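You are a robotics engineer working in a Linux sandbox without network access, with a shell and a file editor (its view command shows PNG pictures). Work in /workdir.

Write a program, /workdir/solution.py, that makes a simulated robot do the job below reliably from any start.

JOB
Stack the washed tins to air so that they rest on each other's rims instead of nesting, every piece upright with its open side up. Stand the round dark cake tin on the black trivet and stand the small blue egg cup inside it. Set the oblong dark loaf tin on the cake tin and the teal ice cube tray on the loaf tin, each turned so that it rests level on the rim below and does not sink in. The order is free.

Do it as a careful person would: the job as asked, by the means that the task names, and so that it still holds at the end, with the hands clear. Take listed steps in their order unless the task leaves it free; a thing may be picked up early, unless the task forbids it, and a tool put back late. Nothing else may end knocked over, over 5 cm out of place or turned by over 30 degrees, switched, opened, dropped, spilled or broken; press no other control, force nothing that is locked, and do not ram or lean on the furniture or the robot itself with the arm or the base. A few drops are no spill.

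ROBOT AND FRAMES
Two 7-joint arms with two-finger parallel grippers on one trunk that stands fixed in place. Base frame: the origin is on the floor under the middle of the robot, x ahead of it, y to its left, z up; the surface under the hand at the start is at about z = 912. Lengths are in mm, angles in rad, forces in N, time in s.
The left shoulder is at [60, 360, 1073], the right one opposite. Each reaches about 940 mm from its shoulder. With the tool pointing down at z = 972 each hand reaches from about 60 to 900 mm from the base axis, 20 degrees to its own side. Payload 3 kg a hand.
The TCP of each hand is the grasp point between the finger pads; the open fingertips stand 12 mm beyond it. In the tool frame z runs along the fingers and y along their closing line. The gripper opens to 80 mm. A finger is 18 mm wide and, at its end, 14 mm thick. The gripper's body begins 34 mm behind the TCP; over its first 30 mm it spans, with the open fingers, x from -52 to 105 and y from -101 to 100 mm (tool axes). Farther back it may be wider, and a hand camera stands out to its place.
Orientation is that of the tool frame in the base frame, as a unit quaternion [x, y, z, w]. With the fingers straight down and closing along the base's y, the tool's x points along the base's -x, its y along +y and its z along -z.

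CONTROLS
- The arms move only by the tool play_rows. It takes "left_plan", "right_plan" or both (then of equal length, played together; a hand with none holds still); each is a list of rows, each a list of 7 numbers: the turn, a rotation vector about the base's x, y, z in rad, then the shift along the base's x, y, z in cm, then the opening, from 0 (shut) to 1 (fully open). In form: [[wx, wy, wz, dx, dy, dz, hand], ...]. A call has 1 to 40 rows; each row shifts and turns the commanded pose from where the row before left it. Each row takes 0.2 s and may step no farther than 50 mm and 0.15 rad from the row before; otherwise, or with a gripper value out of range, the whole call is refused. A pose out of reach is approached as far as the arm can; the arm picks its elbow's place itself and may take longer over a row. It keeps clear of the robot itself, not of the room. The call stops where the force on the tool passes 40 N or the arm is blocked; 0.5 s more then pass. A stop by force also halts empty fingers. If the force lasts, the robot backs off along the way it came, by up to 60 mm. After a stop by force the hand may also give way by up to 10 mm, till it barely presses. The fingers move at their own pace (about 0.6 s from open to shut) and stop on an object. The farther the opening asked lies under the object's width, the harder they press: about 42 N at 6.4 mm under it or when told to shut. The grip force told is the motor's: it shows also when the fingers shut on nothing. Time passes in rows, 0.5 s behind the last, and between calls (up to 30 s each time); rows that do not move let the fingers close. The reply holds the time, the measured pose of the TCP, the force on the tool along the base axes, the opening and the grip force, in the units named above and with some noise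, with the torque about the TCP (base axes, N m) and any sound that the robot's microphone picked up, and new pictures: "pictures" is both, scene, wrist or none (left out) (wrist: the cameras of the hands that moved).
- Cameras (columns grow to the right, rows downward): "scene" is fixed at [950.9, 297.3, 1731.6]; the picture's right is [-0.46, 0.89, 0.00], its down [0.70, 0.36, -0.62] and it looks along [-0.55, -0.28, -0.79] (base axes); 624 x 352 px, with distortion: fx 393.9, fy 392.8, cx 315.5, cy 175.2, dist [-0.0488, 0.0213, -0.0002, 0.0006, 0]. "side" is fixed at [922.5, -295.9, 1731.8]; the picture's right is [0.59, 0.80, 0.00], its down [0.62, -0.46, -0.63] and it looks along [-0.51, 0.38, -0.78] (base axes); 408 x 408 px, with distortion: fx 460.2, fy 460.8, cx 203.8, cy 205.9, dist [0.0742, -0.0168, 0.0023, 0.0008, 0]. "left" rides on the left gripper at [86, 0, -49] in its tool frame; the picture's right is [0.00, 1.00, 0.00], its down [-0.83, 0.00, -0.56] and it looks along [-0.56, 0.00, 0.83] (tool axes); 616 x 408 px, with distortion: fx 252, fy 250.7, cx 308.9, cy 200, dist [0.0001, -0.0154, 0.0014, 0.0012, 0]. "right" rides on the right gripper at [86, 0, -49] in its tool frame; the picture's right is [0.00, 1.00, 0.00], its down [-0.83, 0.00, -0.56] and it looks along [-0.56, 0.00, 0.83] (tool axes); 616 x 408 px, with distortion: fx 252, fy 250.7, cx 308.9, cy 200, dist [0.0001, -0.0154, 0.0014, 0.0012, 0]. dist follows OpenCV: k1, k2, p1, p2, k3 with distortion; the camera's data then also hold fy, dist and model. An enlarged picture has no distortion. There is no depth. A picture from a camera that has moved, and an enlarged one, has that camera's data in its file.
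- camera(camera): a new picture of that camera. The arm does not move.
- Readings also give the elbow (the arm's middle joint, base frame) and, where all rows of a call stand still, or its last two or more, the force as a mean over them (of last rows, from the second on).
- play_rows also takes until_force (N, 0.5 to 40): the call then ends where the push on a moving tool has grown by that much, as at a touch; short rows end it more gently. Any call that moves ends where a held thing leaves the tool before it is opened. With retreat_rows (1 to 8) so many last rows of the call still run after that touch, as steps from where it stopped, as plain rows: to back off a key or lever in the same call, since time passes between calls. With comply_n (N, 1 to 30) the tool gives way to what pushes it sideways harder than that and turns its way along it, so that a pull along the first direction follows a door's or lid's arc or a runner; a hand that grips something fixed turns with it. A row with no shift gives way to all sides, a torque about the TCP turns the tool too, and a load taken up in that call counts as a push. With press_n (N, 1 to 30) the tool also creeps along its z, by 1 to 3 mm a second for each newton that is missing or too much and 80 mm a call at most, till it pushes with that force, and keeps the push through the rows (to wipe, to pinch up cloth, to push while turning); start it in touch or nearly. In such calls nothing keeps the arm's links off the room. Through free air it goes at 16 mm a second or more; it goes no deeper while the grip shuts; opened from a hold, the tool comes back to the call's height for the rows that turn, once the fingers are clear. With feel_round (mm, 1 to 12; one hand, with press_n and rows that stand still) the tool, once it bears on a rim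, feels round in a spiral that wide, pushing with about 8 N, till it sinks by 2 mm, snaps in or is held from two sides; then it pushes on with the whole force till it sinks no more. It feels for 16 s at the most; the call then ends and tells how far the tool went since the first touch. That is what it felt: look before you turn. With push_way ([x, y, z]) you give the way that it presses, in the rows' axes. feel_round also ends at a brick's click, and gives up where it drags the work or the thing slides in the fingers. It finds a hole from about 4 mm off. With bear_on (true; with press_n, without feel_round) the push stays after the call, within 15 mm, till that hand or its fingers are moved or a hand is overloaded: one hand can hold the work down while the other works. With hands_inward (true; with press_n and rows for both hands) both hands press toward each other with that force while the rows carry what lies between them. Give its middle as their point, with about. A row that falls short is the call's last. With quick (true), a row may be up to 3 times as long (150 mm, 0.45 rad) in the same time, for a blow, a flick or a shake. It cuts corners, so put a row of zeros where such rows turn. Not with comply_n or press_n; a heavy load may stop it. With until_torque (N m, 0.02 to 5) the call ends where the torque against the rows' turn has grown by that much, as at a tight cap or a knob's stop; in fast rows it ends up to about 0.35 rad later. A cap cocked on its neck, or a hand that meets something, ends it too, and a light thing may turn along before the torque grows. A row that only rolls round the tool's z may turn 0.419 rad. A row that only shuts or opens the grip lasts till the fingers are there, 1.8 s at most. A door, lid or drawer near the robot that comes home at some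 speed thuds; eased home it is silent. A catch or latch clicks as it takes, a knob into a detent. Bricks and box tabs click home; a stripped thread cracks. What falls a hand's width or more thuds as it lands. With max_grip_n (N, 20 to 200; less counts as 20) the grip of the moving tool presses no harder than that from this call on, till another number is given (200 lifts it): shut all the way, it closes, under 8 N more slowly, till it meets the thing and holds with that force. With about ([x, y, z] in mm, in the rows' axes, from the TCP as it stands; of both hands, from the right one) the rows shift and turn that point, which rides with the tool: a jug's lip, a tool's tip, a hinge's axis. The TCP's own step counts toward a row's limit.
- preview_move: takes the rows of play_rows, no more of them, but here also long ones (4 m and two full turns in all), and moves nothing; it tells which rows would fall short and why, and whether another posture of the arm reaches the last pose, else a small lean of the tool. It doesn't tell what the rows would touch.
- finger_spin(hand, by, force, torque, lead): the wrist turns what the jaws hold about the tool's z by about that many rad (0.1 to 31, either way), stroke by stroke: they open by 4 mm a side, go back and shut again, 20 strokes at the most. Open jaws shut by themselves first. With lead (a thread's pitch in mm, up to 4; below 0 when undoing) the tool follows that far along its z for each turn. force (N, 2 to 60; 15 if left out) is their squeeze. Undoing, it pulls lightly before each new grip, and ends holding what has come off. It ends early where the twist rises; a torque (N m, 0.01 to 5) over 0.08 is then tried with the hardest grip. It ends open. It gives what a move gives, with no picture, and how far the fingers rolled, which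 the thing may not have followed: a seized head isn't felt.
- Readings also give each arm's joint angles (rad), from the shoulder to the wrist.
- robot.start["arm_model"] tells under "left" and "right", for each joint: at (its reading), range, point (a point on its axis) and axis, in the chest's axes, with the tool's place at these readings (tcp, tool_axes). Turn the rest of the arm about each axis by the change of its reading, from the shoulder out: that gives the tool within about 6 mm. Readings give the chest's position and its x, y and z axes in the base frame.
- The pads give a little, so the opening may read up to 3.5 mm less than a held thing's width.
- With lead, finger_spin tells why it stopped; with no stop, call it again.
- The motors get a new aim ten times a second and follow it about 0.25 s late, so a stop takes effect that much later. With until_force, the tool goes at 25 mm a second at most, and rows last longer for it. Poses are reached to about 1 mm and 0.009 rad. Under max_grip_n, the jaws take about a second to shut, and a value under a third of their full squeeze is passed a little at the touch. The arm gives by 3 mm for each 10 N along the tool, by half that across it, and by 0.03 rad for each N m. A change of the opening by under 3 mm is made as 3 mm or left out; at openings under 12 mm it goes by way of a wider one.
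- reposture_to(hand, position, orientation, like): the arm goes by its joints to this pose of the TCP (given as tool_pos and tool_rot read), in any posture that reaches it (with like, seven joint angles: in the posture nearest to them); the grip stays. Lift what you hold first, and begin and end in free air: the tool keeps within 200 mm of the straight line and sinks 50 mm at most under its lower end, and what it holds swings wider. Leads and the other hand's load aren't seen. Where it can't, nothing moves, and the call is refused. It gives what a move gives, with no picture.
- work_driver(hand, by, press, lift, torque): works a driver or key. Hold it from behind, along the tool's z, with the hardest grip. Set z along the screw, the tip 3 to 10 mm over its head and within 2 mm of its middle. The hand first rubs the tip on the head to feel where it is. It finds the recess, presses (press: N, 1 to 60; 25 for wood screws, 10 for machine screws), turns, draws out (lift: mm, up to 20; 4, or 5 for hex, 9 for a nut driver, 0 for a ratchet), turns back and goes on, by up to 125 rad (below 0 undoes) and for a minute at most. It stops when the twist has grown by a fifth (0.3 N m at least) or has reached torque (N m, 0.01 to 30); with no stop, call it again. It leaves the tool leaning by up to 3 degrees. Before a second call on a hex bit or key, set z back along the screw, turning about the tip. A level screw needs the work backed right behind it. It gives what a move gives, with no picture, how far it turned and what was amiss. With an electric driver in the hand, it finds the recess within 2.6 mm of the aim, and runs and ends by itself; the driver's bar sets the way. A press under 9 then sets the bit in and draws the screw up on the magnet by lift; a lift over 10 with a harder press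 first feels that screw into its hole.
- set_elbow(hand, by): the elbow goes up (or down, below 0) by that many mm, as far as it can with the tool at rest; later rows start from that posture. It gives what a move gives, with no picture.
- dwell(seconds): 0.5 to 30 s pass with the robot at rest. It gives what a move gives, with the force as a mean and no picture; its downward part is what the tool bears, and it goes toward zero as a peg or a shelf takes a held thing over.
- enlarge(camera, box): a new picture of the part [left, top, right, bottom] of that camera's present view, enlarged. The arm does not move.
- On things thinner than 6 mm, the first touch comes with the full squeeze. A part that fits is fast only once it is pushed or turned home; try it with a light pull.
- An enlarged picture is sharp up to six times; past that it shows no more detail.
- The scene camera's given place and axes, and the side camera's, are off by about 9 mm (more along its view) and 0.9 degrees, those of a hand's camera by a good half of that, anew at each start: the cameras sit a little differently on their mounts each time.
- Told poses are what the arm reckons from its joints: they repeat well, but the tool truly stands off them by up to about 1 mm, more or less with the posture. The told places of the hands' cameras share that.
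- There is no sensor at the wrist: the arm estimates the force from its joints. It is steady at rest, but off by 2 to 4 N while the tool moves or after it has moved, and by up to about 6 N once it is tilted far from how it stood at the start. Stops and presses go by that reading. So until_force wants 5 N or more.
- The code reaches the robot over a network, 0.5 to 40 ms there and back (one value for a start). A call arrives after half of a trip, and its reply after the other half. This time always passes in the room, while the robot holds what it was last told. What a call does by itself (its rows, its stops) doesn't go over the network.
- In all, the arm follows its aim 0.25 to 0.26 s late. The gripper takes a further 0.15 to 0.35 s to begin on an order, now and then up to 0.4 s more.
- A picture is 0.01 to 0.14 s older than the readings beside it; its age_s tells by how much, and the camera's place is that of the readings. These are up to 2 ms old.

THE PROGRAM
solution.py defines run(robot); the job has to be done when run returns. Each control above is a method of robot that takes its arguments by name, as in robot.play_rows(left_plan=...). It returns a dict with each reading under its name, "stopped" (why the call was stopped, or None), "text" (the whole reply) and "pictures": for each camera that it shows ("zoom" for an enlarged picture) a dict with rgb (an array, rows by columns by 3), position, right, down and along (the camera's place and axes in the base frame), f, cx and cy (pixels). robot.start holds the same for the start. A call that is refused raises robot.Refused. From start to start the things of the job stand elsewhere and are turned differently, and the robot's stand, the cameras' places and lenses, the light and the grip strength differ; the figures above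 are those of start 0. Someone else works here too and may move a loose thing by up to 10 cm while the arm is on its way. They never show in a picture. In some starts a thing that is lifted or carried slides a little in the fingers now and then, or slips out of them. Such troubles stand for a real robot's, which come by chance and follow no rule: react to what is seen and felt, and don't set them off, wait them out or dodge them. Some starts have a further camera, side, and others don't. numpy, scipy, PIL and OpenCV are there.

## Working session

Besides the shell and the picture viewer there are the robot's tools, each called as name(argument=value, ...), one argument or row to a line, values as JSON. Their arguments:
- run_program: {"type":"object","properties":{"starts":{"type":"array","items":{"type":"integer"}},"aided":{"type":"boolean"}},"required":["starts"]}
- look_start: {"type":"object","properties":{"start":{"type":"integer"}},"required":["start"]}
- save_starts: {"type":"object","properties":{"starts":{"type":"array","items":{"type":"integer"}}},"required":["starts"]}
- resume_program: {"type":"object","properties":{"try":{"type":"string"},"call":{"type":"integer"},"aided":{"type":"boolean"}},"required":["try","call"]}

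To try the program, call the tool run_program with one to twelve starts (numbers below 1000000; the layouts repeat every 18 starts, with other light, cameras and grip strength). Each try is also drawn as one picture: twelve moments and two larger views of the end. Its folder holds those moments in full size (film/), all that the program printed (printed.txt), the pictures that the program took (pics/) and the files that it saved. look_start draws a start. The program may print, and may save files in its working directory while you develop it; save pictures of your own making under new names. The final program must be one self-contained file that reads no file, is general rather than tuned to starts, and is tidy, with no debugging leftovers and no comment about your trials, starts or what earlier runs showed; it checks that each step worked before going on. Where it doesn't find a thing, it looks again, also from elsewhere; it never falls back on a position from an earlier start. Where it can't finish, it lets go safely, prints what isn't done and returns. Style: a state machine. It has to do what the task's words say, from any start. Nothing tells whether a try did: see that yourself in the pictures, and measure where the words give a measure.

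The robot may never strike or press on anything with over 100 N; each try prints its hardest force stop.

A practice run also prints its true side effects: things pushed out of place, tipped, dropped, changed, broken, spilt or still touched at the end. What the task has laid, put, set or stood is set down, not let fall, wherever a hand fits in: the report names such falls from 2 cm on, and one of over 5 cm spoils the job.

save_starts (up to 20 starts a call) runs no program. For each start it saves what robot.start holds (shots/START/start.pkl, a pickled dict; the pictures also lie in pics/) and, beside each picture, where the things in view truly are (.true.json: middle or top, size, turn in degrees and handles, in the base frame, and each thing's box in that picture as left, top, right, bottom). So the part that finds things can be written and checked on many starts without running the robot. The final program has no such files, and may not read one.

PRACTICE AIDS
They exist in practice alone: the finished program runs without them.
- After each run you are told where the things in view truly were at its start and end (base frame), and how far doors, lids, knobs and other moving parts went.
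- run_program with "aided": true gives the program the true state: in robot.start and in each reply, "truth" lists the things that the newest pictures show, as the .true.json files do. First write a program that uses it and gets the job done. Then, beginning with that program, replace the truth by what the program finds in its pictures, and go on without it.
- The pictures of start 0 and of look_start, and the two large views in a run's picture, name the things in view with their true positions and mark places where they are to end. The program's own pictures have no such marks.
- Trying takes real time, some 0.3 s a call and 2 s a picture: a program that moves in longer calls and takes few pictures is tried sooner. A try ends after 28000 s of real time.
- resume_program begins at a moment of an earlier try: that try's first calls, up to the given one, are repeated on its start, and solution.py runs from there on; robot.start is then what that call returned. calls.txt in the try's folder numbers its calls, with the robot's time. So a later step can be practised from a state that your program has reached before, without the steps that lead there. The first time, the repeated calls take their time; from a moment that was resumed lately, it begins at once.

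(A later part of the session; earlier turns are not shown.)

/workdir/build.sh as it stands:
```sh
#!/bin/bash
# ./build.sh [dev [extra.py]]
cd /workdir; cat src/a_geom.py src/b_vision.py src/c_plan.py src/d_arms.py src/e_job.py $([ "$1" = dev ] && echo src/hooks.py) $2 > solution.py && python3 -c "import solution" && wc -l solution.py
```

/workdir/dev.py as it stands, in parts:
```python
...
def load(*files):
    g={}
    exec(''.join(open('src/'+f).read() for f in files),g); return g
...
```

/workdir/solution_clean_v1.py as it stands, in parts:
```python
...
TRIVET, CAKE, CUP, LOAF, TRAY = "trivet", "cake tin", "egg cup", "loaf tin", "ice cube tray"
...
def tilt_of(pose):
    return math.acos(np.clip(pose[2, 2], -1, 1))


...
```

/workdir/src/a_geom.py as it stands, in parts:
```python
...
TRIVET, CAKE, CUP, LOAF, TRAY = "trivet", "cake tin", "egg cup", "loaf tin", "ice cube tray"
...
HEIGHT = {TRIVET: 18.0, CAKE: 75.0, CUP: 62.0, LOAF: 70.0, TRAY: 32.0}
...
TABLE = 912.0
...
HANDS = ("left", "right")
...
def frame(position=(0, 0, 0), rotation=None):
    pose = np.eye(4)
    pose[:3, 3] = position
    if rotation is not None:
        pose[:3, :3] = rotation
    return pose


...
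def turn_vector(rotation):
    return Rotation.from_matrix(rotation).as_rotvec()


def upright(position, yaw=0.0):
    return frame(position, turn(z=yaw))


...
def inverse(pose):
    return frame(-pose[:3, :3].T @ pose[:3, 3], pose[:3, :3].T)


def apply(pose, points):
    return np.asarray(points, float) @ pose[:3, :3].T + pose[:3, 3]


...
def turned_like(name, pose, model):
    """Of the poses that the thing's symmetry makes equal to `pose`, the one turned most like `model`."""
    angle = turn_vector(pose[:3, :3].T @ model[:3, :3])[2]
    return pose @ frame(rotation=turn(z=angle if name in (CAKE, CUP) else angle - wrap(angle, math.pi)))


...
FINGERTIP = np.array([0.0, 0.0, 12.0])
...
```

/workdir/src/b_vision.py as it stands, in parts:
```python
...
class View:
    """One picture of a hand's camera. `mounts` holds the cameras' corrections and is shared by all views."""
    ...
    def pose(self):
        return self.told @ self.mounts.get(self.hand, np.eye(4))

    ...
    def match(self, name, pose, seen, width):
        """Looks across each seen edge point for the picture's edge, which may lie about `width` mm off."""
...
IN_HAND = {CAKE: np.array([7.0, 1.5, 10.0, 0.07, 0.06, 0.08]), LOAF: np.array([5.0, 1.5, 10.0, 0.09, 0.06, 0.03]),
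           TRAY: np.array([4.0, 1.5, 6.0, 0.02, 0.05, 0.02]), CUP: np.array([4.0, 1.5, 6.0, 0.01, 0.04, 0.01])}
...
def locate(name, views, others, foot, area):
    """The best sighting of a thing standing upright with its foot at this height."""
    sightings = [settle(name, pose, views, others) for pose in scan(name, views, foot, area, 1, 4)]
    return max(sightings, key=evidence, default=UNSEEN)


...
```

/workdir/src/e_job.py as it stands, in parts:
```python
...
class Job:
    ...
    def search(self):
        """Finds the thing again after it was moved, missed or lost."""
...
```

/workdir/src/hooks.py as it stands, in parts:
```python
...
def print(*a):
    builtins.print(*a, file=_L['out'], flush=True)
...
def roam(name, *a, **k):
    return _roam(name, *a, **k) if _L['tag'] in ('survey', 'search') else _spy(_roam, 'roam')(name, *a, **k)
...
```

```bash
cd /workdir && cat src/a_geom.py && sed -n 1,140p src/c_plan.py
```

```text
"""Stack washed tins to air: cake tin on the trivet, egg cup inside, loaf tin and ice cube tray crosswise on top.

Poses are 4 x 4 matrices in the base frame (mm). A thing's frame has its origin in the middle of its foot,
x along its length and z up.
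"""
import math
from collections import Counter, namedtuple
from enum import Enum

import cv2
import numpy as np
from scipy import fft, ndimage, optimize
from scipy.spatial.transform import Rotation

TRIVET, CAKE, CUP, LOAF, TRAY = "trivet", "cake tin", "egg cup", "loaf tin", "ice cube tray"
THINGS = (TRIVET, CAKE, CUP, LOAF, TRAY)
BELOW = {CAKE: TRIVET, CUP: CAKE, LOAF: CAKE, TRAY: LOAF}
HEIGHT = {TRIVET: 18.0, CAKE: 75.0, CUP: 62.0, LOAF: 70.0, TRAY: 32.0}
SPAN = {TRIVET: 92.0, CAKE: 113.0, CUP: 41.0, LOAF: 144.0, TRAY: 145.0}
TIN_FLOOR = 4.0
TRAY_PITCH = 35.8
CUP_PROFILE = ((0, 21.0), (3, 21.0), (7, 15.5), (12, 11.5), (25, 11.0), (28, 16.0), (35, 21.5), (62, 24.5))  # z, radius
CUP_LYING = 1.51  # tilt of the egg cup on its side
CUP_MIDDLE_LYING = 23.0
TABLE = 912.0
WITHIN_REACH = (260.0, 920.0, -660.0, 660.0)
HANDS = ("left", "right")
SIDE = {"left": 1.0, "right": -1.0}
OTHER = {"left": "right", "right": "left"}
UP = np.array([0.0, 0.0, 1.0])


# ---------------------------------------------------------------- poses

def frame(position=(0, 0, 0), rotation=None):
    pose = np.eye(4)
    pose[:3, 3] = position
    if rotation is not None:
        pose[:3, :3] = rotation
    return pose


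def turn(x=0.0, y=0.0, z=0.0):
    return cv2.Rodrigues(np.array([x, y, z], float))[0]


def turn_vector(rotation):
    return Rotation.from_matrix(rotation).as_rotvec()


def upright(position, yaw=0.0):
    return frame(position, turn(z=yaw))


def lying(middle, heading, tilt=CUP_LYING):
    """The egg cup's pose when it has toppled toward `heading`; its -x is then up."""
    return frame(middle, turn(z=heading) @ turn(y=tilt)) @ frame(-UP * HEIGHT[CUP] / 2)


def pointing_down(yaw=0.0, pitch=0.0, roll=0.0):
    """Tool axes. At yaw 0 the camera is on the robot's side; a positive pitch lowers the camera's side."""
    return turn(z=yaw) @ np.diag([-1.0, 1.0, -1.0]) @ turn(y=-pitch) @ turn(x=roll)


def shifted(pose, shift):
    return frame(pose[:3, 3] + shift, pose[:3, :3])


def inverse(pose):
    return frame(-pose[:3, :3].T @ pose[:3, 3], pose[:3, :3].T)


def apply(pose, points):
    return np.asarray(points, float) @ pose[:3, :3].T + pose[:3, 3]


def wrap(angle, period=2 * math.pi):
    return (angle + period / 2) % period - period / 2


def yaw_of(pose):
    return math.atan2(pose[1, 0], pose[0, 0])


def tilt_of(pose):
    return math.acos(np.clip(pose[2, 2], -1, 1))


def toppled(pose):
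    return tilt_of(pose) > 0.6


def apart(a, b):
    """Level distance between two poses."""
    return float(np.linalg.norm(a[:2, 3] - b[:2, 3]))


def same_pose(a, b, shift, angle):
    swing = turn_vector(a[:3, :3] @ b[:3, :3].T)
    return np.linalg.norm(a[:3, 3] - b[:3, 3]) < shift and np.linalg.norm(swing) < angle


def turned_like(name, pose, model):
    """Of the poses that the thing's symmetry makes equal to `pose`, the one turned most like `model`."""
    angle = turn_vector(pose[:3, :3].T @ model[:3, :3])[2]
    return pose @ frame(rotation=turn(z=angle if name in (CAKE, CUP) else angle - wrap(angle, math.pi)))


def around(pose, reach):
    """A square of the table as (x from, x to, y from, y to)."""
    x, y = pose[:2, 3]
    return x - reach, x + reach, y - reach, y + reach


# ---------------------------------------------------------------- shapes

def circle(radius, z, step):
    """Points of a level circle and its outward normals."""
    angles = np.linspace(0, 2 * math.pi, max(12, int(2 * math.pi * radius / step)), endpoint=False)
    normals = np.c_[np.cos(angles), np.sin(angles), 0 * angles]
    return normals * radius + z * UP, normals


def segment(start, end, normal, step):
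    start, end = np.array(start, float), np.array(end, float)
    count = max(1, round(np.linalg.norm(end - start) / step))
    along = (np.arange(count)[:, None] + 0.5) / count
    return start + along * (end - start), np.tile(np.array(normal, float), (count, 1))


def oblong(half_x, half_y, corner, z, step, middle=(0, 0)):
    """Points of the straight sides of a level rounded rectangle and their outward normals."""
    a, b = half_x - corner, half_y - corner
    sides = [segment((-a, s * half_y, z), (a, s * half_y, z), (0, s, 0), step) for s in (-1, 1)]
    sides += [segment((s * half_x, -b, z), (s * half_x, b, z), (s, 0, 0), step) for s in (-1, 1)]
    return np.vstack([p for p, _ in sides]) + (*middle, 0), np.vstack([n for _, n in sides])


SKIN = {name: np.vstack([points for points, _ in rings]) for name, rings in {
    CAKE: [circle(102, 0, 20), circle(60, 0, 30), circle(102, 37, 20), circle(106, 74, 20)],
    CUP: [circle(21, 0, 10), circle(23, 32, 10), circle(25, 62, 10)],
    LOAF: [oblong(105, 47, 0, 0, 15), oblong(60, 20, 0, 0, 30), oblong(111, 52, 0, 35, 15),
           oblong(125, 65, 0, 68, 15)],
    TRAY: [oblong(123, 42, 0, 0, 15), oblong(80, 15, 0, 0, 30), oblong(135, 53, 0, 31, 15)],
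}.items()}


def distance_to(name, pose, points):
    """Rough distance from points to the body of a thing; below zero inside it."""
    x, y, z = apply(inverse(pose), points).T
    top = HEIGHT[name]
    if name in (LOAF, TRAY):
        rise = np.clip(z / top, 0, 1)
        half_x, half_y = (105 + 13 * rise, 47 + 10 * rise) if name == LOAF else (123 + 12 * rise, 42 + 11 * rise)
        dx, dy = np.abs(x) - half_x, np.abs(y) - half_y
        out = np.hypot(np.maximum(dx, 0), np.maximum(dy, 0)) + np.minimum(np.maximum(dx, dy), 0)
    else:
        out = np.hypot(x, y) - {TRIVET: 90.0, CAKE: 99.0, CUP: 25.0}[name]

    def slab(side, low, high):
        over = np.maximum(z - high, low - z)
        return np.hypot(np.maximum(side, 0), np.maximum(over, 0)) + np.minimum(np.maximum(side, over), 0)

    if name not in (CAKE, LOAF):
        return slab(out, 0, top)
    lip = 6.0 if name == CAKE else 8.0
    return np.minimum.reduce([slab(np.abs(out + 1.5) - 1.5, 0, top), slab(out, 0, TIN_FLOOR),
                              slab(np.abs(out - lip / 2) - lip / 2, top - 4, top)])


def grid(xs, ys, zs):
    return np.stack(np.meshgrid(xs, ys, zs), -1).reshape(-1, 3).astype(float)


PALM = np.vstack([grid(np.linspace(-33, 33, 4), np.linspace(-101, 101, 13), (-34, -64, -94)),
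                  grid((-52, 52, 70, 88, 105), np.linspace(-45, 45, 5), (-34, -64)),
                  circle(62, -130, 25)[0], circle(85, -165, 25)[0], circle(62, -230, 40)[0]])


def fingers(opening):
    """Points on the outside of both fingers in the tool frame."""
    outline = np.array([(0, 12), (14, 12), (14, 1), (14, -9), (21, -18), (28, -28)], float)
    return np.array([(x, s * (opening / 2 + y), z) for y, z in outline for x in (-9, 9) for s in (-1, 1)])


# ---------------------------------------------------------------- reach

MAX_STRETCH = 715.0
EASY_STRETCH = 695.0
CAMERA = np.array([86.0, 0.0, -49.0])
FINGERTIP = np.array([0.0, 0.0, 12.0])


def shoulder(hand):
    return np.array([60.0, 360.0 * SIDE[hand], 1073.0])


def stretch(hand, tool):
    """Distance from the shoulder to the wrist for this tool pose."""
    way = tool[:3, 3] - 207.0 * tool[:3, 2] - shoulder(hand)
    along = way @ tool[:3, 2]
    return math.hypot(np.linalg.norm(way - along * tool[:3, 2]) - 88.0, along)


def bearing(hand, tool):
    way = tool[:3, 3] - 207.0 * tool[:3, 2] - shoulder(hand)
    return math.atan2(way[1], way[0])


def twist(hand, tool):
    """How far the last joint is turned from the middle of its range."""
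    yaw = math.atan2(-tool[1, 0] - tool[0, 1], tool[1, 1] - tool[0, 0])
    return wrap(yaw - bearing(hand, tool) + SIDE[hand] * math.pi / 4)


def strain(hand, tool):
    """Cost of a tool pose for the arm; infinite out of reach."""
    length, angle = stretch(hand, tool), abs(twist(hand, tool))
    if length > MAX_STRETCH or length < 250 or angle > 2.6:
        return math.inf
    across = -SIDE[hand] * tool[1, 3]
    outward = (turn(z=-bearing(hand, tool)) @ tool[:3, 2])[0]
    wrist_height = tool[2, 3] - 207.0 * tool[2, 2] - 88.0 * outward - TABLE
    excesses = ((length - 660) / 30, (length - EASY_STRETCH) / 5, (320 - length) / 70, (angle - 1.5) / 0.8,
                (across - 60) / 130, (130 - wrist_height) / 20)
    return sum(max(0.0, excess) ** 2 for excess in excesses)


def drawn_in(hand, tool):
    """The tool pose, drawn level toward the shoulder as far as the arm's length demands."""
    way = (shoulder(hand) - tool[:3, 3]) * (1, 1, 0)
    poses = [shifted(tool, way * part) for part in np.arange(0, 0.5, 0.01)]
    return next((pose for pose in poses if stretch(hand, pose) < EASY_STRETCH), tool)


def vantage(point, away, rise):
    """The tool pose whose camera looks at a point from `away` (x, y) and `rise` off, past the fingers."""
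    rotation = pointing_down(math.atan2(-away[1], -away[0]), math.atan2(math.hypot(*away), rise) - 0.42)
    return frame(point + (*away, rise) - rotation @ CAMERA, rotation)


def glide(hand, start, end, about=(0, 0, 0), step=40.0, swing=0.13):
    """Tool poses from start (left out) to end. The tool point `about` goes straight,
    and the tool turns the way round that the last joint allows."""
    yaw = twist(hand, end) + bearing(hand, end) - twist(hand, start) - bearing(hand, start)
    rest = turn_vector(start[:3, :3].T @ turn(z=-yaw) @ end[:3, :3])
    first, last = apply(start, about), apply(end, about)
    angle = abs(yaw) + np.linalg.norm(rest)
    length = np.linalg.norm(last - first) + angle * np.linalg.norm(about)
    count = max(1, math.ceil(max(length / step, angle / swing)))
    poses = []
    for part in np.arange(1, count + 1) / count:
        rotation = turn(z=part * yaw) @ start[:3, :3] @ turn(*part * rest)
        poses.append(frame(first + part * (last - first) - rotation @ about, rotation))
    return poses


# ---------------------------------------------------------------- grasps and plans

Pinch = namedtuple("Pinch", "opening release least most")  # finger gaps: before, after, and while it holds
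Grasp = namedtuple("Grasp", "tool pinch cost")
Plan = namedtuple("Plan", "hand grasp goal cost")

HOVER = 50.0
CLEARANCE = 38.0
SAG = 20.0
RELAY_COST = 8.0
PINCH = {CAKE: Pinch(40.0, 30.0, 1.2, 12.0), LOAF: Pinch(38.0, 32.0, 1.2, 12.0), TRAY: Pinch(27.0, 24.0, 2.0, 12.0),
         CUP: Pinch(80.0, 68.0, 36.0, 54.0)}


def grasps_of(name):
    """Tool poses in the thing's frame. Tins are pinched deep on a wall, so that the lip lies over the pads."""
    found = []

    def add(position, rotation, cost):
        found.append(Grasp(frame(position, rotation), PINCH[name], cost))

    for flip in (0.0, math.pi):
        if name == CAKE:
            for angle in np.radians(np.arange(0, 360, 15)):
                add(turn(z=angle) @ (0, 96.5, 52), pointing_down(angle + flip), 0.0)
        elif name == LOAF:
            for angle, out, lean, cost in ((0, 52.0, 0.14, 0.0), (1, 112.5, 0.17, 3.0),
                                           (2, 52.0, 0.14, 0.0), (3, 112.5, 0.17, 3.0)):
                wall = turn(z=angle * math.pi / 2)
                add(wall @ (0, out, 48), wall @ turn(x=-lean) @ pointing_down(flip), cost)
        elif name == TRAY:
            for row in range(-2, 3):
                for pitch in (0.0, -0.15):
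                    add((row * TRAY_PITCH, 0, 22), pointing_down(flip, pitch), 1.2 * row ** 2 - 8 * pitch)
        else:
            for angle in np.radians(np.arange(0, 180, 15)):
                for pitch, z, cost in ((0.0, 47, 0.0), (-0.17, 49, 0.85), (-0.28, 50, 1.4), (-0.6, 50, 6.0)):
                    add((0, 0, z), pointing_down(angle + flip, pitch), cost)
    return found


def righting_grasps():
    """Leaning grasps on the bowl of the fallen egg cup, with which it can be stood up."""
    return [Grasp(frame((0, 0, 47), pointing_down(flip, pitch)), PINCH[CUP]._replace(opening=opening), cost)
            for flip, pitch in ((math.pi, -1.13), (math.pi, -1.05), (math.pi, -1.2), (0.0, 0.68))
            for opening, cost in ((76.0, 0.0), (64.0, 1.0))]


def freeing_grasps():
    """Grasps on the fallen egg cup from straight above: on the bowl, on the stem and from end to end."""
    bowl, stem, ends = Pinch(66.0, 66.0, 36.0, 54.0), Pinch(40.0, 40.0, 15.0, 34.0), Pinch(78.0, 78.0, 54.0, 68.0)
    ways = ((0, 45, 0, bowl, 0.0), (19, 45, 0, bowl, 6.0), (0, 19, 0, stem, 1.0), (12, 31, 1, ends, 3.0),
            (22, 31, 1, ends, 5.0))
    above = pointing_down(0.0, CUP_LYING)
    return [Grasp(frame((-rise, 0, z), above @ turn(z=flip + across * math.pi / 2)), pinch, cost)
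            for rise, z, across, pinch, cost in ways for flip in (0.0, math.pi)]


def backed_off(tool, distance):
    return shifted(tool, -distance * tool[:3, 2])


def at_height(pose, height):
    return shifted(pose, UP * (height - pose[2, 3]))


def poised(name, goal):
    """The pose from which a thing is lowered to the goal; the egg cup has the cake tin's wall to clear."""
    wall = HEIGHT[CAKE] - TIN_FLOOR - 6 if name == CUP and goal[2, 3] > TABLE + 10 else 0.0
    return shifted(goal, UP * (wall + CLEARANCE))


def crowding(gap, wanted=14.0, least=2.0):
    """Cost of passing a thing at this distance."""
    return math.inf if gap < least else 6.0 * (max(0.0, wanted - gap) / wanted) ** 2


def cheapest(*plans):
    return min(filter(None, plans), key=lambda plan: plan.cost, default=None)


class Room:
    """Where the things of the job are believed to be, and what else stands about."""

    def __init__(self):
        self.poses = {}
        self.homes = {}
        self.relief = np.zeros(RELIEF_GRID.shape[:2])

    def without(self, name):
        return {other: pose for other, pose in self.poses.items() if other != name}

    def seat(self, name):
        """Where the middle of the thing's foot belongs."""
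        return self.poses[BELOW[name]][:3, 3] + UP * (TIN_FLOOR if name == CUP else HEIGHT[BELOW[name]])

    def gap(self, points, name):
        """Distance from points to the things other than the named one."""
        return min(distance_to(other, pose, points).min() for other, pose in self.without(name).items())

    def clutter(self, points):
        """Cost of bringing these points near whatever else stands about."""
        cells = np.rint((points - RELIEF_GRID[0, 0])[:, :2] / RELIEF_CELL).astype(int)
        rows, columns = np.clip(cells, 0, np.array(self.relief.shape) - 1).T
        return max(0.0, (self.relief[rows, columns] + 10 - points[:, 2]).max()) / 6

    def hand_cost(self, hand, tool, opening, name, pose):
        """Cost of having the hand at `tool` while it is about to take, or to let go of, the thing at `pose`.
        A tin is best held on the side that hides least of it from the other hand's camera."""
        palm = apply(tool, PALM)
        points = np.vstack([palm, apply(tool, fingers(opening))])
        gap = min(self.gap(points, name), distance_to(name, pose, palm).min() + 4, points[:, 2].min() - TABLE + 6)
        cost = crowding(gap) + self.clutter(points)
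        if name in (CAKE, LOAF):
            x, y = (tool[:2, 3] - pose[:2, 3]) / apart(tool, pose)
            cost += 1.5 * max(0.0, -SIDE[hand] * y) + 1.5 * max(0.0, x - 0.3)
        return cost

    def carry_path(self, hand, name, tool, hold, goal, step=25.0):
        """Tool poses that take the lifted thing clear of what is in the way to over the goal; and their cost."""
        start, grasp = tool @ hold, inverse(hold)
        swing = start[:3, :3] @ goal[:3, :3].T
        yaw = math.atan2(swing[1, 0] - swing[0, 1], swing[0, 0] + swing[1, 1])
        level = frame(start[:3, 3], turn(z=yaw) @ goal[:3, :3]) if toppled(start) == toppled(goal) else start
        body = np.vstack([apply(hold, SKIN[name]), apply(hold, SKIN[name] - UP * SAG), PALM, fingers(10)])
        end = poised(name, goal)
        away = (start[:3, 3] - goal[:3, 3]) * (1, 1, 0)
        away /= max(np.linalg.norm(away), 1e-6)
        least = min(2.0, self.gap(apply(tool, body), name) - 1)
        best = [], math.inf
        for extra in (0.0, 25.0, 60.0, 100.0):
            height = max(start[2, 3], end[2, 3]) + extra
            for dodge, angle in ((0, 0), (35, 0), (35, 0.9), (35, -0.9), (70, 0), (70, 2.0), (70, -2.0)):
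                high = at_height(shifted(level, dodge * turn(z=angle) @ away), height)
                path = [tool]
                for pose in (drawn_in(hand, high @ grasp), at_height(end, height) @ grasp, end @ grasp):
                    path += glide(hand, path[-1], pose, hold[:3, 3], step, 0.09)
                cost = 0.03 * extra + 0.01 * dodge + 0.3 * max(strain(hand, pose) for pose in path[1:])
```

```bash
cd /workdir && ./build.sh dev
```

```text
1536 solution.py
```

run_program(
  starts=[100,109],
  aided=true,
)

```text
start 100: the program ran to its end; ended at 246 s after 127 calls; force stops 0; side effects: none; picture: runs/019_start100/film.png
truly, at the start (base frame, mm): cake tin middle [530.0, 100.0, 949.0], turned 0.0 degrees; trivet middle [740.0, 100.0, 921.0], turned -90.0 degrees; egg cup middle [559.0, -387.0, 943.0], turned -159.0 degrees; loaf tin middle [632.0, 316.0, 947.0], turned 170.0 degrees; ice cube tray middle [574.0, -173.0, 928.0], turned -84.0 degrees
truly, at the end (base frame, mm): cake tin middle [739.0, 99.0, 967.0], turned 4.0 degrees; trivet middle [740.0, 100.0, 921.0], turned -90.0 degrees; egg cup middle [699.0, 73.0, 965.0], turned -99.0 degrees; loaf tin middle [743.0, 101.0, 1040.0], turned 126.0 degrees; ice cube tray middle [742.0, 99.0, 1091.0], turned 37.0 degrees
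truly, parts that move: top left unit drawer slides from 0 (shut) to 600 (open) mm: 0 at the start, 0 to 0 on the way, 0 at the end; dial turns from 0 (shut) to 355 (open) degrees: 0 at the start, 0 to 0 on the way, 0 at the end

start 109: the program ran to its end; ended at 208 s after 110 calls; force stops 0; side effects: none; picture: runs/019_start109/film.png
truly, at the start (base frame, mm): cake tin middle [530.0, 100.0, 949.0], turned 0.0 degrees; trivet middle [740.0, 100.0, 921.0], turned -90.0 degrees; egg cup middle [640.0, -204.0, 943.0], turned -161.0 degrees; loaf tin middle [590.0, 304.0, 947.0], turned -7.0 degrees; ice cube tray middle [580.0, -90.0, 928.0], turned 0.0 degrees; tea towel middle [618.0, 600.0, 915.0], its own corners [[493.0, 442.0, 913.0], [498.0, 443.0, 915.0], [497.0, 450.0, 916.0], [498.0, 454.0, 918.0]], 26% lying open; saucepan lid middle [953.0, -66.0, 1027.0], turned -130.0 degrees
truly, at the end (base frame, mm): cake tin middle [741.0, 99.0, 967.0], turned 17.0 degrees; trivet middle [740.0, 100.0, 921.0], turned -90.0 degrees; egg cup middle [705.0, 71.0, 965.0], turned -101.0 degrees; loaf tin middle [740.0, 97.0, 1040.0], turned 23.0 degrees; ice cube tray middle [739.0, 99.0, 1091.0], turned -66.0 degrees
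truly, parts that move: top left unit drawer slides from 0 (shut) to 600 (open) mm: 0 at the start, 0 to 0 on the way, 0 at the end; dial turns from 0 (shut) to 355 (open) degrees: 0 at the start, 0 to 0 on the way, 0 at the end
```

```bash
cd /workdir && python3 digest.py 019 4 0.6; grep -n -A60 "APPROACH egg" runs/019_start100/out.txt | cut -c1-190 | head -70
```

```text
== 019_start100
   LIFT cake tin #5 | w 4.5 slide [-5.3, 0.4, 11.9] [-6.7, -0.6, -0.1]
   CARRY cake tin #6 | move {'left': [-198.2, 6.1, -0.5]} SHORT stopped in row 5 (left hand): the held thing left the tool (force)
   SEARCH cake tin #7 | The cake tin slipped out of the fingers.
                      | !! MOVED cake tin [537.0, 103.0, 961.0] -> [510.0, 109.0, 949.0] yaw 4.0 7.0 tilt 0 (in work: cake tin)
                      | !! MOVED loaf tin [632.0, 316.0, 947.0] -> [721.0, 314.0, 947.0] yaw 170.0 170.0 tilt 0 (in work: cake tin)
   ALIGN cake tin #13 | sight trivet sup 0.52 share 0.17 err [-1.5, -1.2, 0.4] yaw -0.3 tilt 0.2/0
   ALIGN egg cup #22 | roam egg cup sup 0.55 share 0.86 err [-0.8, -0.8, 0.9] yaw 0.0 tilt 0.6/0
   LIFT loaf tin #29 | w 4.1 slide [-0.8, 0.3, 10.5] [3.6, 0.7, 0.1]
   ALIGN loaf tin #31 | w 3.6 slide [-2.0, 0.7, 10.3] [1.6, 0.2, 0.0]
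   ALIGN ice cube tray #40 | sight loaf tin sup 0.53 share 0.38 err [-0.3, -0.7, -0.4] yaw 0.5 tilt 0.0/0
== 019_start109
   APPROACH cake tin #3 | sight cake tin sup 0.55 share 1.26 err [0.6, -1.2, 0.7] yaw 0.0 tilt 0.2/0
   ALIGN cake tin #7 | sight trivet sup 0.51 share 0.17 err [-3.0, -2.3, 1.1] yaw -0.2 tilt 0.1/0
   ALIGN loaf tin #25 | sight cake tin sup 0.54 share 0.64 err [-2.1, -1.1, 1.8] yaw 0.0 tilt 0.0/0
55:APPROACH egg cup #18 t 109.7
56-     sight egg cup sup 0.80 share 1.73 err [-2.3, -0.0, -0.3] yaw 0.0 tilt 0.0/0
57-GRASP egg cup #19 t 125.4
58-     sight egg cup sup 0.83 share 1.20 err [-2.9, 0.4, 0.3] yaw 0.0 tilt 0.0/0
59-     w 47.7 slide [-0.2, -0.2, 0.3] [-0.2, 0.1, 0.2] F [-0.1, 0.3, 1.3]
60-LIFT egg cup #20 t 131.6
61-     roam egg cup sup 0.86 share 0.92 err [-1.1, -0.2, 1.2] yaw 0.0 tilt 0.4/0
62-     w 47.7 slide [-0.1, 1.3, -1.4] [-0.2, 0.5, 0.2] F [-0.6, 1.6, -0.2]
63-CARRY egg cup #21 t 132.7
64-     w 47.7 slide [-0.1, 1.3, -1.4] [-0.2, 0.5, 0.2] F [-1.1, 1.2, -1.3]
65-ALIGN egg cup #22 t 141.7
66-     roam egg cup sup 0.55 share 0.86 err [-0.8, -0.8, 0.9] yaw 0.0 tilt 0.6/0
67-     sight cake tin sup 0.61 share 1.35 err [-0.0, 0.0, 0.3] yaw 0.0 tilt 0.0/0
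68-     w 47.7 slide [-0.7, 0.8, -0.9] [-0.2, 1.2, 0.2] F [-1.2, 1.8, -1.2]
69-SET_DOWN egg cup #23 t 143.4
70-     move {'right': [-0.4, -0.1, 11.5]} SHORT stopped in row 23 (right hand): the force on the tool changed by as much as was asked; the commanded 
71-     roam egg cup sup 0.90 share 0.68 err [1.5, -1.2, 2.8] yaw 0.0 tilt 0.1/1
72-     w 47.7 slide [1.0, 1.2, -2.2] [-0.3, 1.2, 0.2] F [0.9, 0.9, 0.8]
73-RELEASE egg cup #24 t 148.4
74-INSPECT egg cup #25 t 157.9
75-     roam egg cup sup 0.80 share 1.73 err [0.3, 2.3, -0.5] yaw 0.0 tilt 1.0/0
76-     sight egg cup sup 0.79 share 1.73 err [0.4, 1.7, -0.3] yaw 0.0 tilt 0.0/0
77-CHOOSE egg cup #26 t 157.9
78-     loaf tin left cost 9.0 g [112.  -0.  48.] gc 3.0 at [609. 333. 961.] to [ 673.  190. 1053.] twist -0.90 -1.49 stretch 434 549
79-     cpu 5
80-APPROACH loaf tin #27 t 157.9
81-     sight loaf tin sup 0.83 share 1.49 err [0.7, -0.2, 1.2] yaw 0.1 tilt 0.1/0
82-GRASP loaf tin #28 t 173.9
83-     sight loaf tin sup 0.71 share 0.67 err [-0.1, -1.0, 1.2] yaw 0.5 tilt 0.1/0
84-     w 2.9 slide [0.6, 0.6, -0.3] [-0.6, 0.1, 0.4] F [1.8, -1.8, 0.6]
85-LIFT loaf tin #29 t 179.4
86-     roam loaf tin sup 0.71 share 0.68 err [0.5, -1.6, 2.8] yaw -0.6 tilt 4.1/4
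87-     w 4.1 slide [-0.8, 0.3, 10.5] [3.6, 0.7, 0.1] F [0.2, -2.1, -4.6]
88-CARRY loaf tin #30 t 180.9
89-     w 3.6 slide [-0.8, 0.3, 10.5] [3.6, 0.7, 0.1] F [1.7, -0.6, -4.8]
90-ALIGN loaf tin #31 t 188.1
91-     roam loaf tin sup 0.63 share 0.80 err [-2.3, -1.6, 3.0] yaw -0.5 tilt 2.1/2
92-     sight cake tin sup 0.61 share 0.92 err [1.0, -0.7, 0.7] yaw 0.0 tilt 0.1/0
93-     w 3.6 slide [-2.0, 0.7, 10.3] [1.6, 0.2, 0.0] F [1.3, -0.5, -5.2]
94-SET_DOWN loaf tin #32 t 189.7
95-     move {'left': [1.3, 0.1, 13.0]} SHORT stopped in row 10 (left hand): the force on the tool changed by as much as was asked; the commanded  
96-     roam loaf tin sup 0.67 share 0.79 err [-1.5, -2.2, 2.3] yaw -0.2 tilt 1.3/1
97-     w 3.5 slide [-1.6, 0.8, 12.0] [0.8, -0.6, 0.1] F [1.2, -0.7, -3.2]
98-RELEASE loaf tin #33 t 192.3
99-INSPECT loaf tin #34 t 199.6
100-     roam loaf tin sup 0.78 share 2.00 err [-0.1, 1.5, -0.7] yaw 0.2 tilt 0.3/0
101-     sight loaf tin sup 0.77 share 2.00 err [-0.2, 1.3, -0.4] yaw 0.1 tilt 0.0/0
102-CHOOSE loaf tin #35 t 199.6
103-     ice cube tray left cost 4.1 g [36.  0. 22.] gc 1.2 at [ 571. -137.  934.] to [ 714.   81. 1097.] twist 0.09 1.82 stretch 628 664
104-APPROACH ice cube tray #36 t 199.6
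105-     sight ice cube tray sup 0.84 share 1.37 err [0.8, -0.9, 0.1] yaw -0.3 tilt 0.1/0
106-GRASP ice cube tray #37 t 215.9
107-     sight ice cube tray sup 0.78 share 0.79 err [0.9, -1.0, 0.1] yaw -0.3 tilt 0.1/0
108-     w 4.8 slide [0.0, 0.1, -0.4] [0.2, 0.1, -0.1] F [1.1, -1.1, -0.4]
109-LIFT ice cube tray #38 t 221.7
110-     roam ice cube tray sup 0.83 share 0.79 err [0.2, -1.6, 1.9] yaw -0.7 tilt 0.7/0
111-     w 4.8 slide [-2.1, 0.8, -1.8] [-0.0, -0.7, 0.3] F [1.5, -0.6, -1.7]
112-CARRY ice cube tray #39 t 222.8
113-     w 4.8 slide [-2.1, 0.8, -1.8] [-0.0, -0.7, 0.3] F [-0.2, -1.1, 0.0]
114-ALIGN ice cube tray #40 t 230.8
115-     roam ice cube tray sup 0.77 share 0.36 err [1.4, 1.1, 0.2] yaw -0.3 tilt 0.9/1
```

```bash
cd /workdir && cat > replay100.py <<'E'
import pickle, json, sys, numpy as np, importlib
from PIL import Image
S=importlib.import_module(sys.argv[1] if len(sys.argv)>1 else 'solution_clean_v1')
globals().update({k:v for k,v in vars(S).items() if not k.startswith('__')})
L=pickle.load(open('runs/019_start100/log.pkl','rb'))['log']
mounts=L[-1]['mounts']
cam={}
for e in L:
    p=e['pic']; cam[e['cam']]=inverse(e['tools'][e['cam']])@frame(p['position'],np.c_[p['right'],p['down'],p['along']])
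def pic(n):
    d=json.load(open(f'runs/018_start100/pics/{n}.json')); d['rgb']=np.array(Image.open(f'runs/018_start100/pics/{n}.png').convert('RGB')); return d
def pair(k,w=47):
    P={'left':pic(f'{k-1:03d}_left'),'right':pic(f'{k:03d}_right')}
    tools={h:frame(p['position'],np.c_[p['right'],p['down'],p['along']])@inverse(cam[h]) for h,p in P.items()}
    return [View(h,P[h],mounts,tools,{'left':80,'right':w}) for h in HANDS],tools['right']
others={TRIVET:upright((740,100,912),0),CAKE:upright((740,100,930),0)}
if __name__=='__main__':
    v,t=pair(53,80); s=locate(CUP,v,others,TABLE,(500,620,-450,-330)); print(s.support,s.pose[:3,3])
    taken=inverse(t)@s.pose; print('taken',taken[:3,3])
    for k in (57,63,69,72,76,80,84,87,92,95):
        v,t=pair(k)
        for lab,sp in (('now',IN_HAND[CUP]),('wide',np.array([6,2.5,14,.06,.12,.01]))):
            f=roam(CUP,t@taken,v,others,sp,t); h=inverse(t)@turned_like(CUP,f.pose,t@taken); d=h@inverse(taken)
            print(k,lab,'sup %.2f share %.2f'%(f.support,f.share),np.round(d[:3,3],1),np.round(np.degrees(turn_vector(d[:3,:3])),1),'foot',np.round(f.pose[:3,3],1),'depth %.1f'%(HEIGHT[CUP]-apply(inverse(h),FINGERTIP)[2]),end=' | ')
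        print()
E
python3 replay100.py
```

```text
0.8374276826254581 [ 556.032561   -386.52230631  912.17232715]
taken [-10.48652273   1.16454601  46.34559437]
57 now sup 0.87 share 0.96 [ 1.2 -0.4 11.6] [0.1 1.  0. ] foot [ 559.  -389.2  939.6] depth 15.0 | 57 wide sup 0.89 share 0.96 [ 1.  -0.4 11.8] [0.9 1.2 0.2] foot [ 559.4 -388.7  939.4] depth 14.9 | 
63 now sup 0.45 share 0.82 [-0.7  0.1 -2.4] [ 0.   1.6 -0. ] foot [ 695.8   69.4 1049.4] depth 28.6 | 63 wide sup 0.63 share 0.84 [ 5.7  2.3 14.4] [-3.  -1.  -0.5] foot [ 703.6   66.7 1034.1] depth 13.1 | 
69 now sup 0.69 share 0.76 [ 2.3 -0.6 18.4] [0.1 1.9 0. ] foot [699.9  70.2 941.6] depth 8.4 | 69 wide sup 0.81 share 0.86 [-0.6 -1.6 20.6] [3.4 1.6 0.6] foot [696.2  73.2 938.9] depth 5.8 | 
72 now sup 0.50 share 0.58 [-0.9 -1.  -1.3] [0.  0.2 0. ] foot [691.7  68.2 984.6] depth 27.5 | 72 wide sup 0.80 share 0.88 [-0.8 -1.3 20.8] [3.3 1.5 0.6] foot [695.8  72.5 962.9] depth 5.7 | 
76 now sup 0.71 share 0.76 [ 1.7 -0.7 18.7] [0.1 1.5 0. ] foot [700.2  69.8 941.1] depth 8.1 | 76 wide sup 0.83 share 0.82 [-0.9 -1.6 20.8] [3.5 1.4 0.6] foot [696.9  72.8 938.7] depth 5.6 | 
80 now sup 0.54 share 0.58 [-1.4 -0.8 -0. ] [0.  0.5 0. ] foot [693.3  68.  984.2] depth 26.2 | 80 wide sup 0.80 share 0.86 [-0.7 -1.3 20.7] [3.3 1.5 0.6] foot [696.8  72.4 963.7] depth 5.8 | 
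84 now sup 0.69 share 0.78 [ 2.2 -0.6 18.6] [0.1 2.  0. ] foot [701.9  69.  941.3] depth 8.3 | 84 wide sup 0.82 share 0.84 [-0.4 -1.5 20.5] [3.1 1.6 0.5] foot [698.5  71.7 939. ] depth 6.0 | 
87 now sup 0.52 share 0.58 [ 0.  -1.  -0.6] [ 0.  1. -0.] foot [696.   67.6 984.7] depth 27.0 | 87 wide sup 0.79 share 0.88 [-0.9 -1.6 20.8] [3.4 1.4 0.6] foot [697.8  71.7 963.4] depth 5.6 | 
92 now sup 0.70 share 0.76 [ 1.3 -0.7 19.1] [0.1 1.4 0. ] foot [700.8  68.8 940.6] depth 7.6 | 92 wide sup 0.82 share 0.82 [-0.2 -1.3 20.3] [3.  1.9 0.5] foot [699.2  71.5 939.1] depth 6.1 | 
95 now sup 0.54 share 0.58 [-1.5 -1.   0.1] [0.  0.5 0. ] foot [693.8  67.4 983.5] depth 26.1 | 95 wide sup 0.78 share 0.88 [-0.6 -1.3 20.7] [3.2 1.6 0.5] foot [698.   71.5 963.3] depth 5.8 | 
```

```bash
cd /workdir && cat > slides.py <<'E'
import glob,re,sys
for f in sorted(glob.glob('runs/0*/out.txt')):
    if f[5:8] not in sys.argv[1:]: continue
    head='';ev=[];last={}
    for l in open(f):
        m=re.match(r'([A-Z_]+) (.*) #',l)
        if m:
            head,name=m[1],m[2]
            if head=='GRASP': last[name]=0
            continue
        m=re.search(r'slide \[(.*?)\]',l)
        if m and head in('LIFT','ALIGN','SET_DOWN'):
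            z=float(m[1].split(',')[2])
            if z-last.get(name,0)>6: ev.append(f'{name[:4]}:{head}+{z-last[name]:.0f}={z:.0f}'); last[name]=z
        if 'left the tool' in l: ev.append(f'{name[:4]}:{head} OUT row'+re.search(r'row (\d+)',l)[1])
        elif 'slipped out' in l and not (ev and 'OUT' in ev[-1]): ev.append(f'{name[:4]}: OUT?')
    if ev: print(f[5:-8],ev)
E
python3 slides.py 005 006 010 012 016 017 019; ls -d runs/0{05,06,10,12,16,17,19}* | wc -l; ls runs/0{05,06,10,12,16,17,19}*/log.pkl | wc -l; nproc
```

```text
006_start14 ['egg :ALIGN+6=6']
006_start16 ['cake:LIFT+16=16', 'egg :CARRY OUT row4']
006_start8 ['ice :CARRY OUT row4']
006_start9 ['cake:ALIGN+14=14', 'loaf:LIFT+26=26']
012_start39 ['loaf:ALIGN+8=8']
012_start42 ['egg :LIFT+6=6', 'ice : OUT?', 'ice :SEARCH OUT row1', 'ice :LIFT OUT row3']
012_start45 ['cake:LIFT+7=7', 'cake:ALIGN+8=16']
016_start50 ['egg :LIFT+8=8']
016_start51 ['ice :CARRY OUT row4']
016_start55 ['cake:LIFT+14=14', 'egg :LIFT+7=7', 'ice :CARRY OUT row1']
017_start59 ['cake:LIFT+13=13', 'egg :LIFT+7=7']
017_start64 ['ice :LIFT OUT row3']
017_start67 ['ice :CARRY OUT row4']
017_start69 ['ice :CARRY OUT row4']
019_start100 ['cake:LIFT+12=12', 'cake:CARRY OUT row5', 'loaf:LIFT+10=10']
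53
52
2ls: cannot access 'runs/010*/log.pkl': No such file or directory
```

```bash
cd /workdir && cat > tgauge.py <<'E'
import pickle, glob, sys, numpy as np, cv2
import solution_clean_v1 as S
globals().update({k:v for k,v in vars(S).items() if not k.startswith('__')})
from multiprocessing import Pool
VAR={'now':(0,IN_HAND[CUP]),'b':(5,np.array([4,1.5,9,.03,.05,.01])),'c':(7,np.array([4,1.5,8,.025,.04,.01])),'d':(0,np.array([4,1.5,12,.03,.05,.01]))}
def view(e):
    p=dict(e['pic']); p['rgb']=cv2.imdecode(p['rgb'],1); return View(e['cam'],p,e['mounts'],e['tools'],e['widths'])
def one(f):
    L=pickle.load(open(f,'rb'))['log']; steps={}
    for e in L: steps.setdefault(e['step'],[]).append(e)
    out=[];taken=None
    for k,es in steps.items():
        e=es[-1]
        if e['name']!=CUP or e['hold'] is None or e['tag'] not in('lift','align','set_down'): continue
        if e['tag']=='lift': taken=e['hold']
        if taken is None: continue
        v=[view(x) for x in es]; t=e['tools'][e['hand']]; others={n:p for n,p in e['poses'].items() if n!=CUP}
        row=[f[5:-8],e['tag']]
        for lab,(z,sp) in VAR.items():
            s=roam(CUP,t@frame((0,0,z))@taken,v,others,sp,t)
            err=apply(s.pose,[0,0,31])-e['truth'][CUP]['centre']
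            row.append((s.support,*err,np.degrees(tilt_of(s.pose))-e['truth'][CUP]['tilt']))
        out.append(row)
    return out
if __name__=='__main__':
    fs=sorted(f for r in ('012','016','017','019') for f in glob.glob(f'runs/{r}*/log.pkl'))
    R=[r for o in Pool(2).map(one,fs) for r in o]
    for i,lab in enumerate(VAR):
        A=np.array([r[2+i] for r in R]); print(lab,len(A),'sup mean %.2f min %.2f'%(A[:,0].mean(),A[:,0].min()),'mean',A[:,1:].mean(0).round(1),'sd',A[:,1:].std(0).round(1),'max',np.abs(A[:,1:]).max(0).round(1))
    for r in R:
        if any(x[0]<0.58 or np.abs(x[1:4]).max()>4.5 for x in r[2:]): print(r[:2],*[np.round(x,1).tolist()[1:]+[round(x[0],2)] for x in r[2:]])
    import replay100 as P
    v,t=P.pair(53,80); taken=inverse(t)@locate(CUP,v,P.others,TABLE,(500,620,-450,-330)).pose
    for k in (57,63,69,72,76,80):
        v,t=P.pair(k); print(k,end=' ')
        for lab,(z,sp) in VAR.items():
            s=roam(CUP,t@frame((0,0,z))@taken,v,P.others,sp,t); d=inverse(t)@turned_like(CUP,s.pose,t@taken)@inverse(taken)
            print(lab,'%.2f'%s.support,d[:3,3].round(1),'z %.1f tilt %.1f'%(s.pose[2,3],np.degrees(tilt_of(s.pose))),end=' | ')
        print()
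E
time OMP_NUM_THREADS=1 python3 - <<'E'
import sys,runpy; sys.argv=['tgauge.py']; sys.path.insert(0,'.'); runpy.run_path('tgauge.py',run_name='__main__')
E
```

```text
now 118 sup mean 0.81 min 0.55 mean [-0.7 -0.   1.3 -0. ] sd [1.1 1.3 0.9 0.8] max [2.8 5.6 3.9 3.5]
b 118 sup mean 0.79 min 0.00 mean [-0.8  0.4  0.6  0.3] sd [1.3 1.4 2.  1. ] max [4.9 5.8 6.8 3. ]
c 118 sup mean 0.78 min 0.00 mean [-0.8  0.4  0.6  0.1] sd [1.3 1.4 1.9 0.9] max [4.9 5.8 6.9 3.1]
d 118 sup mean 0.81 min 0.56 mean [-0.7  0.   1.2  0.1] sd [1.2 1.2 1.1 0.8] max [3.8 5.9 4.5 2.8]
['012_start35', 'align'] [-0.6, -1.0, 0.6, 0.5, np.float64(0.57)] [-1.7, 3.2, -3.1, 1.9, np.float64(0.46)] [-1.8, 2.9, -4.2, 0.9, np.float64(0.46)] [-0.6, -1.2, 0.8, 0.8, np.float64(0.57)]
['012_start42', 'align'] [0.5, -0.5, 3.1, 0.4, np.float64(0.57)] [0.1, -0.5, 2.5, 0.4, np.float64(0.57)] [-0.6, -0.3, 1.5, 0.4, np.float64(0.58)] [0.4, -0.6, 3.0, 0.5, np.float64(0.57)]
['016_start47', 'set_down'] [0.8, 0.5, 1.1, 0.2, np.float64(0.74)] [0.7, 0.5, -4.8, 0.3, 0.0] [0.7, 0.5, -6.8, 0.3, np.float64(0.0)] [0.5, 0.4, 1.2, 0.2, np.float64(0.74)]
['016_start50', 'align'] [-0.7, 5.6, -0.2, -3.5, np.float64(0.68)] [-0.7, 5.8, -0.3, -3.0, np.float64(0.71)] [-0.8, 5.8, -0.3, -3.1, np.float64(0.71)] [-1.1, 5.9, -0.4, -2.8, np.float64(0.71)]
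['016_start52', 'align'] [0.1, 0.3, -0.4, 0.3, np.float64(0.65)] [-1.3, 0.6, -4.9, 2.6, np.float64(0.5)] [-1.2, 0.7, -4.6, 2.1, np.float64(0.49)] [0.0, 0.3, -0.4, 0.3, np.float64(0.66)]
['016_start53', 'align'] [-1.1, -0.0, 0.7, -0.5, np.float64(0.62)] [-2.4, 3.2, -3.7, 1.7, np.float64(0.53)] [-2.3, 3.0, -3.0, 0.9, np.float64(0.52)] [-1.1, -0.1, 0.8, -0.7, np.float64(0.63)]
['016_start55', 'align'] [-0.6, -1.2, 1.7, -1.6, np.float64(0.68)] [-1.0, -1.2, 1.2, -1.7, np.float64(0.7)] [-1.3, -1.0, 0.7, -1.7, np.float64(0.69)] [-3.8, -1.6, -4.5, -1.0, np.float64(0.57)]
['017_start60', 'align'] [-2.3, -1.4, 0.8, -0.7, np.float64(0.64)] [-4.9, -1.5, -4.0, 0.6, np.float64(0.5)] [-4.9, -1.5, -3.8, 0.2, np.float64(0.5)] [-2.3, -1.3, 0.8, -0.7, np.float64(0.64)]
['017_start61', 'set_down'] [-0.1, -0.4, 1.6, -0.3, np.float64(0.81)] [0.7, -0.3, -5.7, -0.0, np.float64(0.08)] [0.8, -0.2, -6.9, 0.0, np.float64(0.08)] [0.2, -0.2, 1.5, -0.1, np.float64(0.81)]
['017_start63', 'align'] [-1.5, -1.6, 0.6, -0.8, np.float64(0.73)] [-0.1, 1.2, -4.1, -0.1, np.float64(0.52)] [-0.1, 1.2, -4.1, -0.2, np.float64(0.52)] [-1.5, -1.6, 0.6, -0.6, np.float64(0.73)]
['017_start64', 'align'] [-0.1, 0.2, 1.3, 1.0, np.float64(0.61)] [-3.1, 0.6, -2.9, 2.4, np.float64(0.51)] [-3.6, 0.8, -2.0, 1.2, np.float64(0.54)] [-0.1, 0.2, 1.4, 1.1, np.float64(0.61)]
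['017_start66', 'align'] [0.6, -2.9, 2.7, -0.0, np.float64(0.7)] [-2.4, 4.2, -6.8, 2.0, np.float64(0.52)] [-0.1, -3.1, 2.3, -0.1, np.float64(0.69)] [-0.7, 0.5, -0.6, -0.3, np.float64(0.58)]
['017_start67', 'align'] [-0.7, -0.8, 3.7, 0.2, np.float64(0.67)] [0.3, -0.7, 4.5, 0.5, np.float64(0.65)] [-3.1, 4.4, -3.4, 0.5, np.float64(0.5)] [-0.9, -0.7, 3.3, 0.1, np.float64(0.62)]
['017_start68', 'align'] [-1.3, 1.3, 0.1, -0.8, np.float64(0.63)] [-1.9, 2.5, -2.0, -0.2, np.float64(0.57)] [-2.0, 2.4, -2.0, -0.2, np.float64(0.57)] [-1.3, 1.4, 0.0, -0.8, np.float64(0.63)]
['019_start100', 'align'] [-0.8, -0.8, 0.9, 0.6, np.float64(0.55)] [-4.2, -0.0, -3.6, 1.9, np.float64(0.51)] [-4.1, 0.1, -3.7, 1.2, np.float64(0.49)] [-0.7, -0.8, 0.8, 0.8, np.float64(0.56)]
57 now 0.87 [ 1.2 -0.4 11.6] z 939.6 tilt 0.0 | b 0.89 [ 1.  -0.3 11.8] z 939.3 tilt 0.0 | c 0.88 [ 1.  -0.4 11.8] z 939.4 tilt 0.0 | d 0.88 [ 1.  -0.3 11.8] z 939.4 tilt 0.0 | 
63 now 0.45 [-0.7  0.1 -2.4] z 1049.4 tilt 0.0 | b 0.64 [ 3.2 -0.5 16.3] z 1031.6 tilt 0.0 | c 0.74 [-1.8 -0.5 23. ] z 1024.2 tilt 0.0 | d 0.74 [-2.  -0.4 23.2] z 1024.0 tilt 0.0 | 
69 now 0.69 [ 2.3 -0.6 18.4] z 941.6 tilt 1.9 | b 0.75 [-0.1 -1.2 20.5] z 939.1 tilt 2.0 | c 0.74 [ 1.  -0.9 19.6] z 940.2 tilt 2.1 | d 0.74 [ 0.6 -0.9 19.9] z 939.8 tilt 2.4 | 
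72 now 0.50 [-0.9 -1.  -1.3] z 984.6 tilt 0.0 | b 0.72 [-0.6 -1.2 20.7] z 963.1 tilt 1.9 | c 0.71 [-0.2 -0.9 20.4] z 963.4 tilt 1.7 | d 0.72 [-0.4 -1.  20.6] z 963.2 tilt 1.9 | 
76 now 0.71 [ 1.7 -0.7 18.7] z 941.1 tilt 0.0 | b 0.76 [ 0.6 -0.9 19.9] z 939.8 tilt 0.8 | c 0.74 [ 0.6 -1.  19.9] z 939.8 tilt 0.0 | d 0.75 [ 0.4 -0.8 20. ] z 939.6 tilt 1.0 | 
80 now 0.54 [-1.4 -0.8 -0. ] z 984.2 tilt 0.7 | b 0.72 [ 0.  -1.1 20.3] z 964.2 tilt 1.1 | c 0.71 [ 0.2 -1.  20.2] z 964.3 tilt 0.7 | d 0.72 [-0.1 -1.  20.4] z 964.1 tilt 1.0 | 
real	1m14.995s
user	2m0.858s
sys	0m1.642s
```

```bash
cd /workdir && cat > tgauge2.py <<'E'
import pickle, glob, sys, numpy as np, cv2
import solution_clean_v1 as S
globals().update({k:v for k,v in vars(S).items() if not k.startswith('__')})
from multiprocessing import Pool
IN_HAND[CUP]=np.array([4,1.5,6,.025,.04,.01])
SEEDS=(0,10,12,20,22)
def view(e):
    p=dict(e['pic']); p['rgb']=cv2.imdecode(p['rgb'],1); return View(e['cam'],p,e['mounts'],e['tools'],e['widths'])
def one(f):
    L=pickle.load(open(f,'rb'))['log']; steps={}
    for e in L: steps.setdefault(e['step'],[]).append(e)
    out=[];taken=None
    for k,es in steps.items():
        e=es[-1]; N=e['name']
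        if e['hold'] is None or e['tag'] not in('lift','align','set_down'): continue
        if e['tag']=='lift': taken=e['hold']
        if taken is None: continue
        v=[view(x) for x in es if N in (CUP,TRAY) or x['cam']!=e['hand']]; t=e['tools'][e['hand']]; others={n:p for n,p in e['poses'].items() if n!=N}
        row=[f[5:-8],e['tag'],N]
        for z in SEEDS:
            s=roam(N,t@frame((0,0,z))@taken,v,others,IN_HAND[N],t)
            err=apply(s.pose,[0,0,HEIGHT[N]/2])-e['truth'][N]['centre']
            row.append((s.support,s.share,*err,np.degrees(tilt_of(s.pose))-e['truth'][N]['tilt']))
        out.append(row)
    return out
if __name__=='__main__':
    fs=sorted(f for r in ('012','016','017','019') for f in glob.glob(f'runs/{r}*/log.pkl'))
    R=[r for o in Pool(2).map(one,fs) for r in o]
    pickle.dump(R,open('tgauge2.pkl','wb'))
    import replay100 as P
    v,t=P.pair(53,80); taken=inverse(t)@locate(CUP,v,P.others,TABLE,(500,620,-450,-330)).pose
    for k in (57,63,69,72,76,80,84,92):
        v,t=P.pair(k); print(k,end=' ')
        for z in SEEDS:
            s=roam(CUP,t@frame((0,0,z))@taken,v,P.others,IN_HAND[CUP],t); d=inverse(t)@turned_like(CUP,s.pose,t@taken)@inverse(taken)
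            print(z,'%.2f'%s.support,'%.1f'%d[2,3],'z %.1f'%(s.pose[2,3]),end=' | ')
        print()
E
time OMP_NUM_THREADS=1 python3 tgauge2.py; python3 - <<'E'
import pickle,numpy as np
R=pickle.load(open('/workdir/tgauge2.pkl','rb')); SEEDS=(0,10,12,20,22)
for N in ('cake tin','egg cup','loaf tin','ice cube tray'):
    A=np.array([r[3:] for r in R if r[2]==N])
    for idx,pen in (((0,),0),((0,2),0.003),((0,1,3),0.0),((0,1,3),0.002),((0,1,3),0.004)):
        B=A[:,idx]; k=(B[:,:,0]-pen*np.array(SEEDS)[list(idx)]).argmax(1); C=B[np.arange(len(B)),k]
        print(N[:4],idx,pen,len(C),'sup %.2f min %.2f'%(C[:,0].mean(),C[:,0].min()),'sd',C[:,2:].std(0).round(1),'max',np.abs(C[:,2:]).max(0).round(1),'n>5',(np.abs(C[:,2:5]).max(1)>5).sum())
E
```

```text
Still running in the background as job /tmp/bash_jobs.1000/de70aeff19b0 (pid 6177).
```

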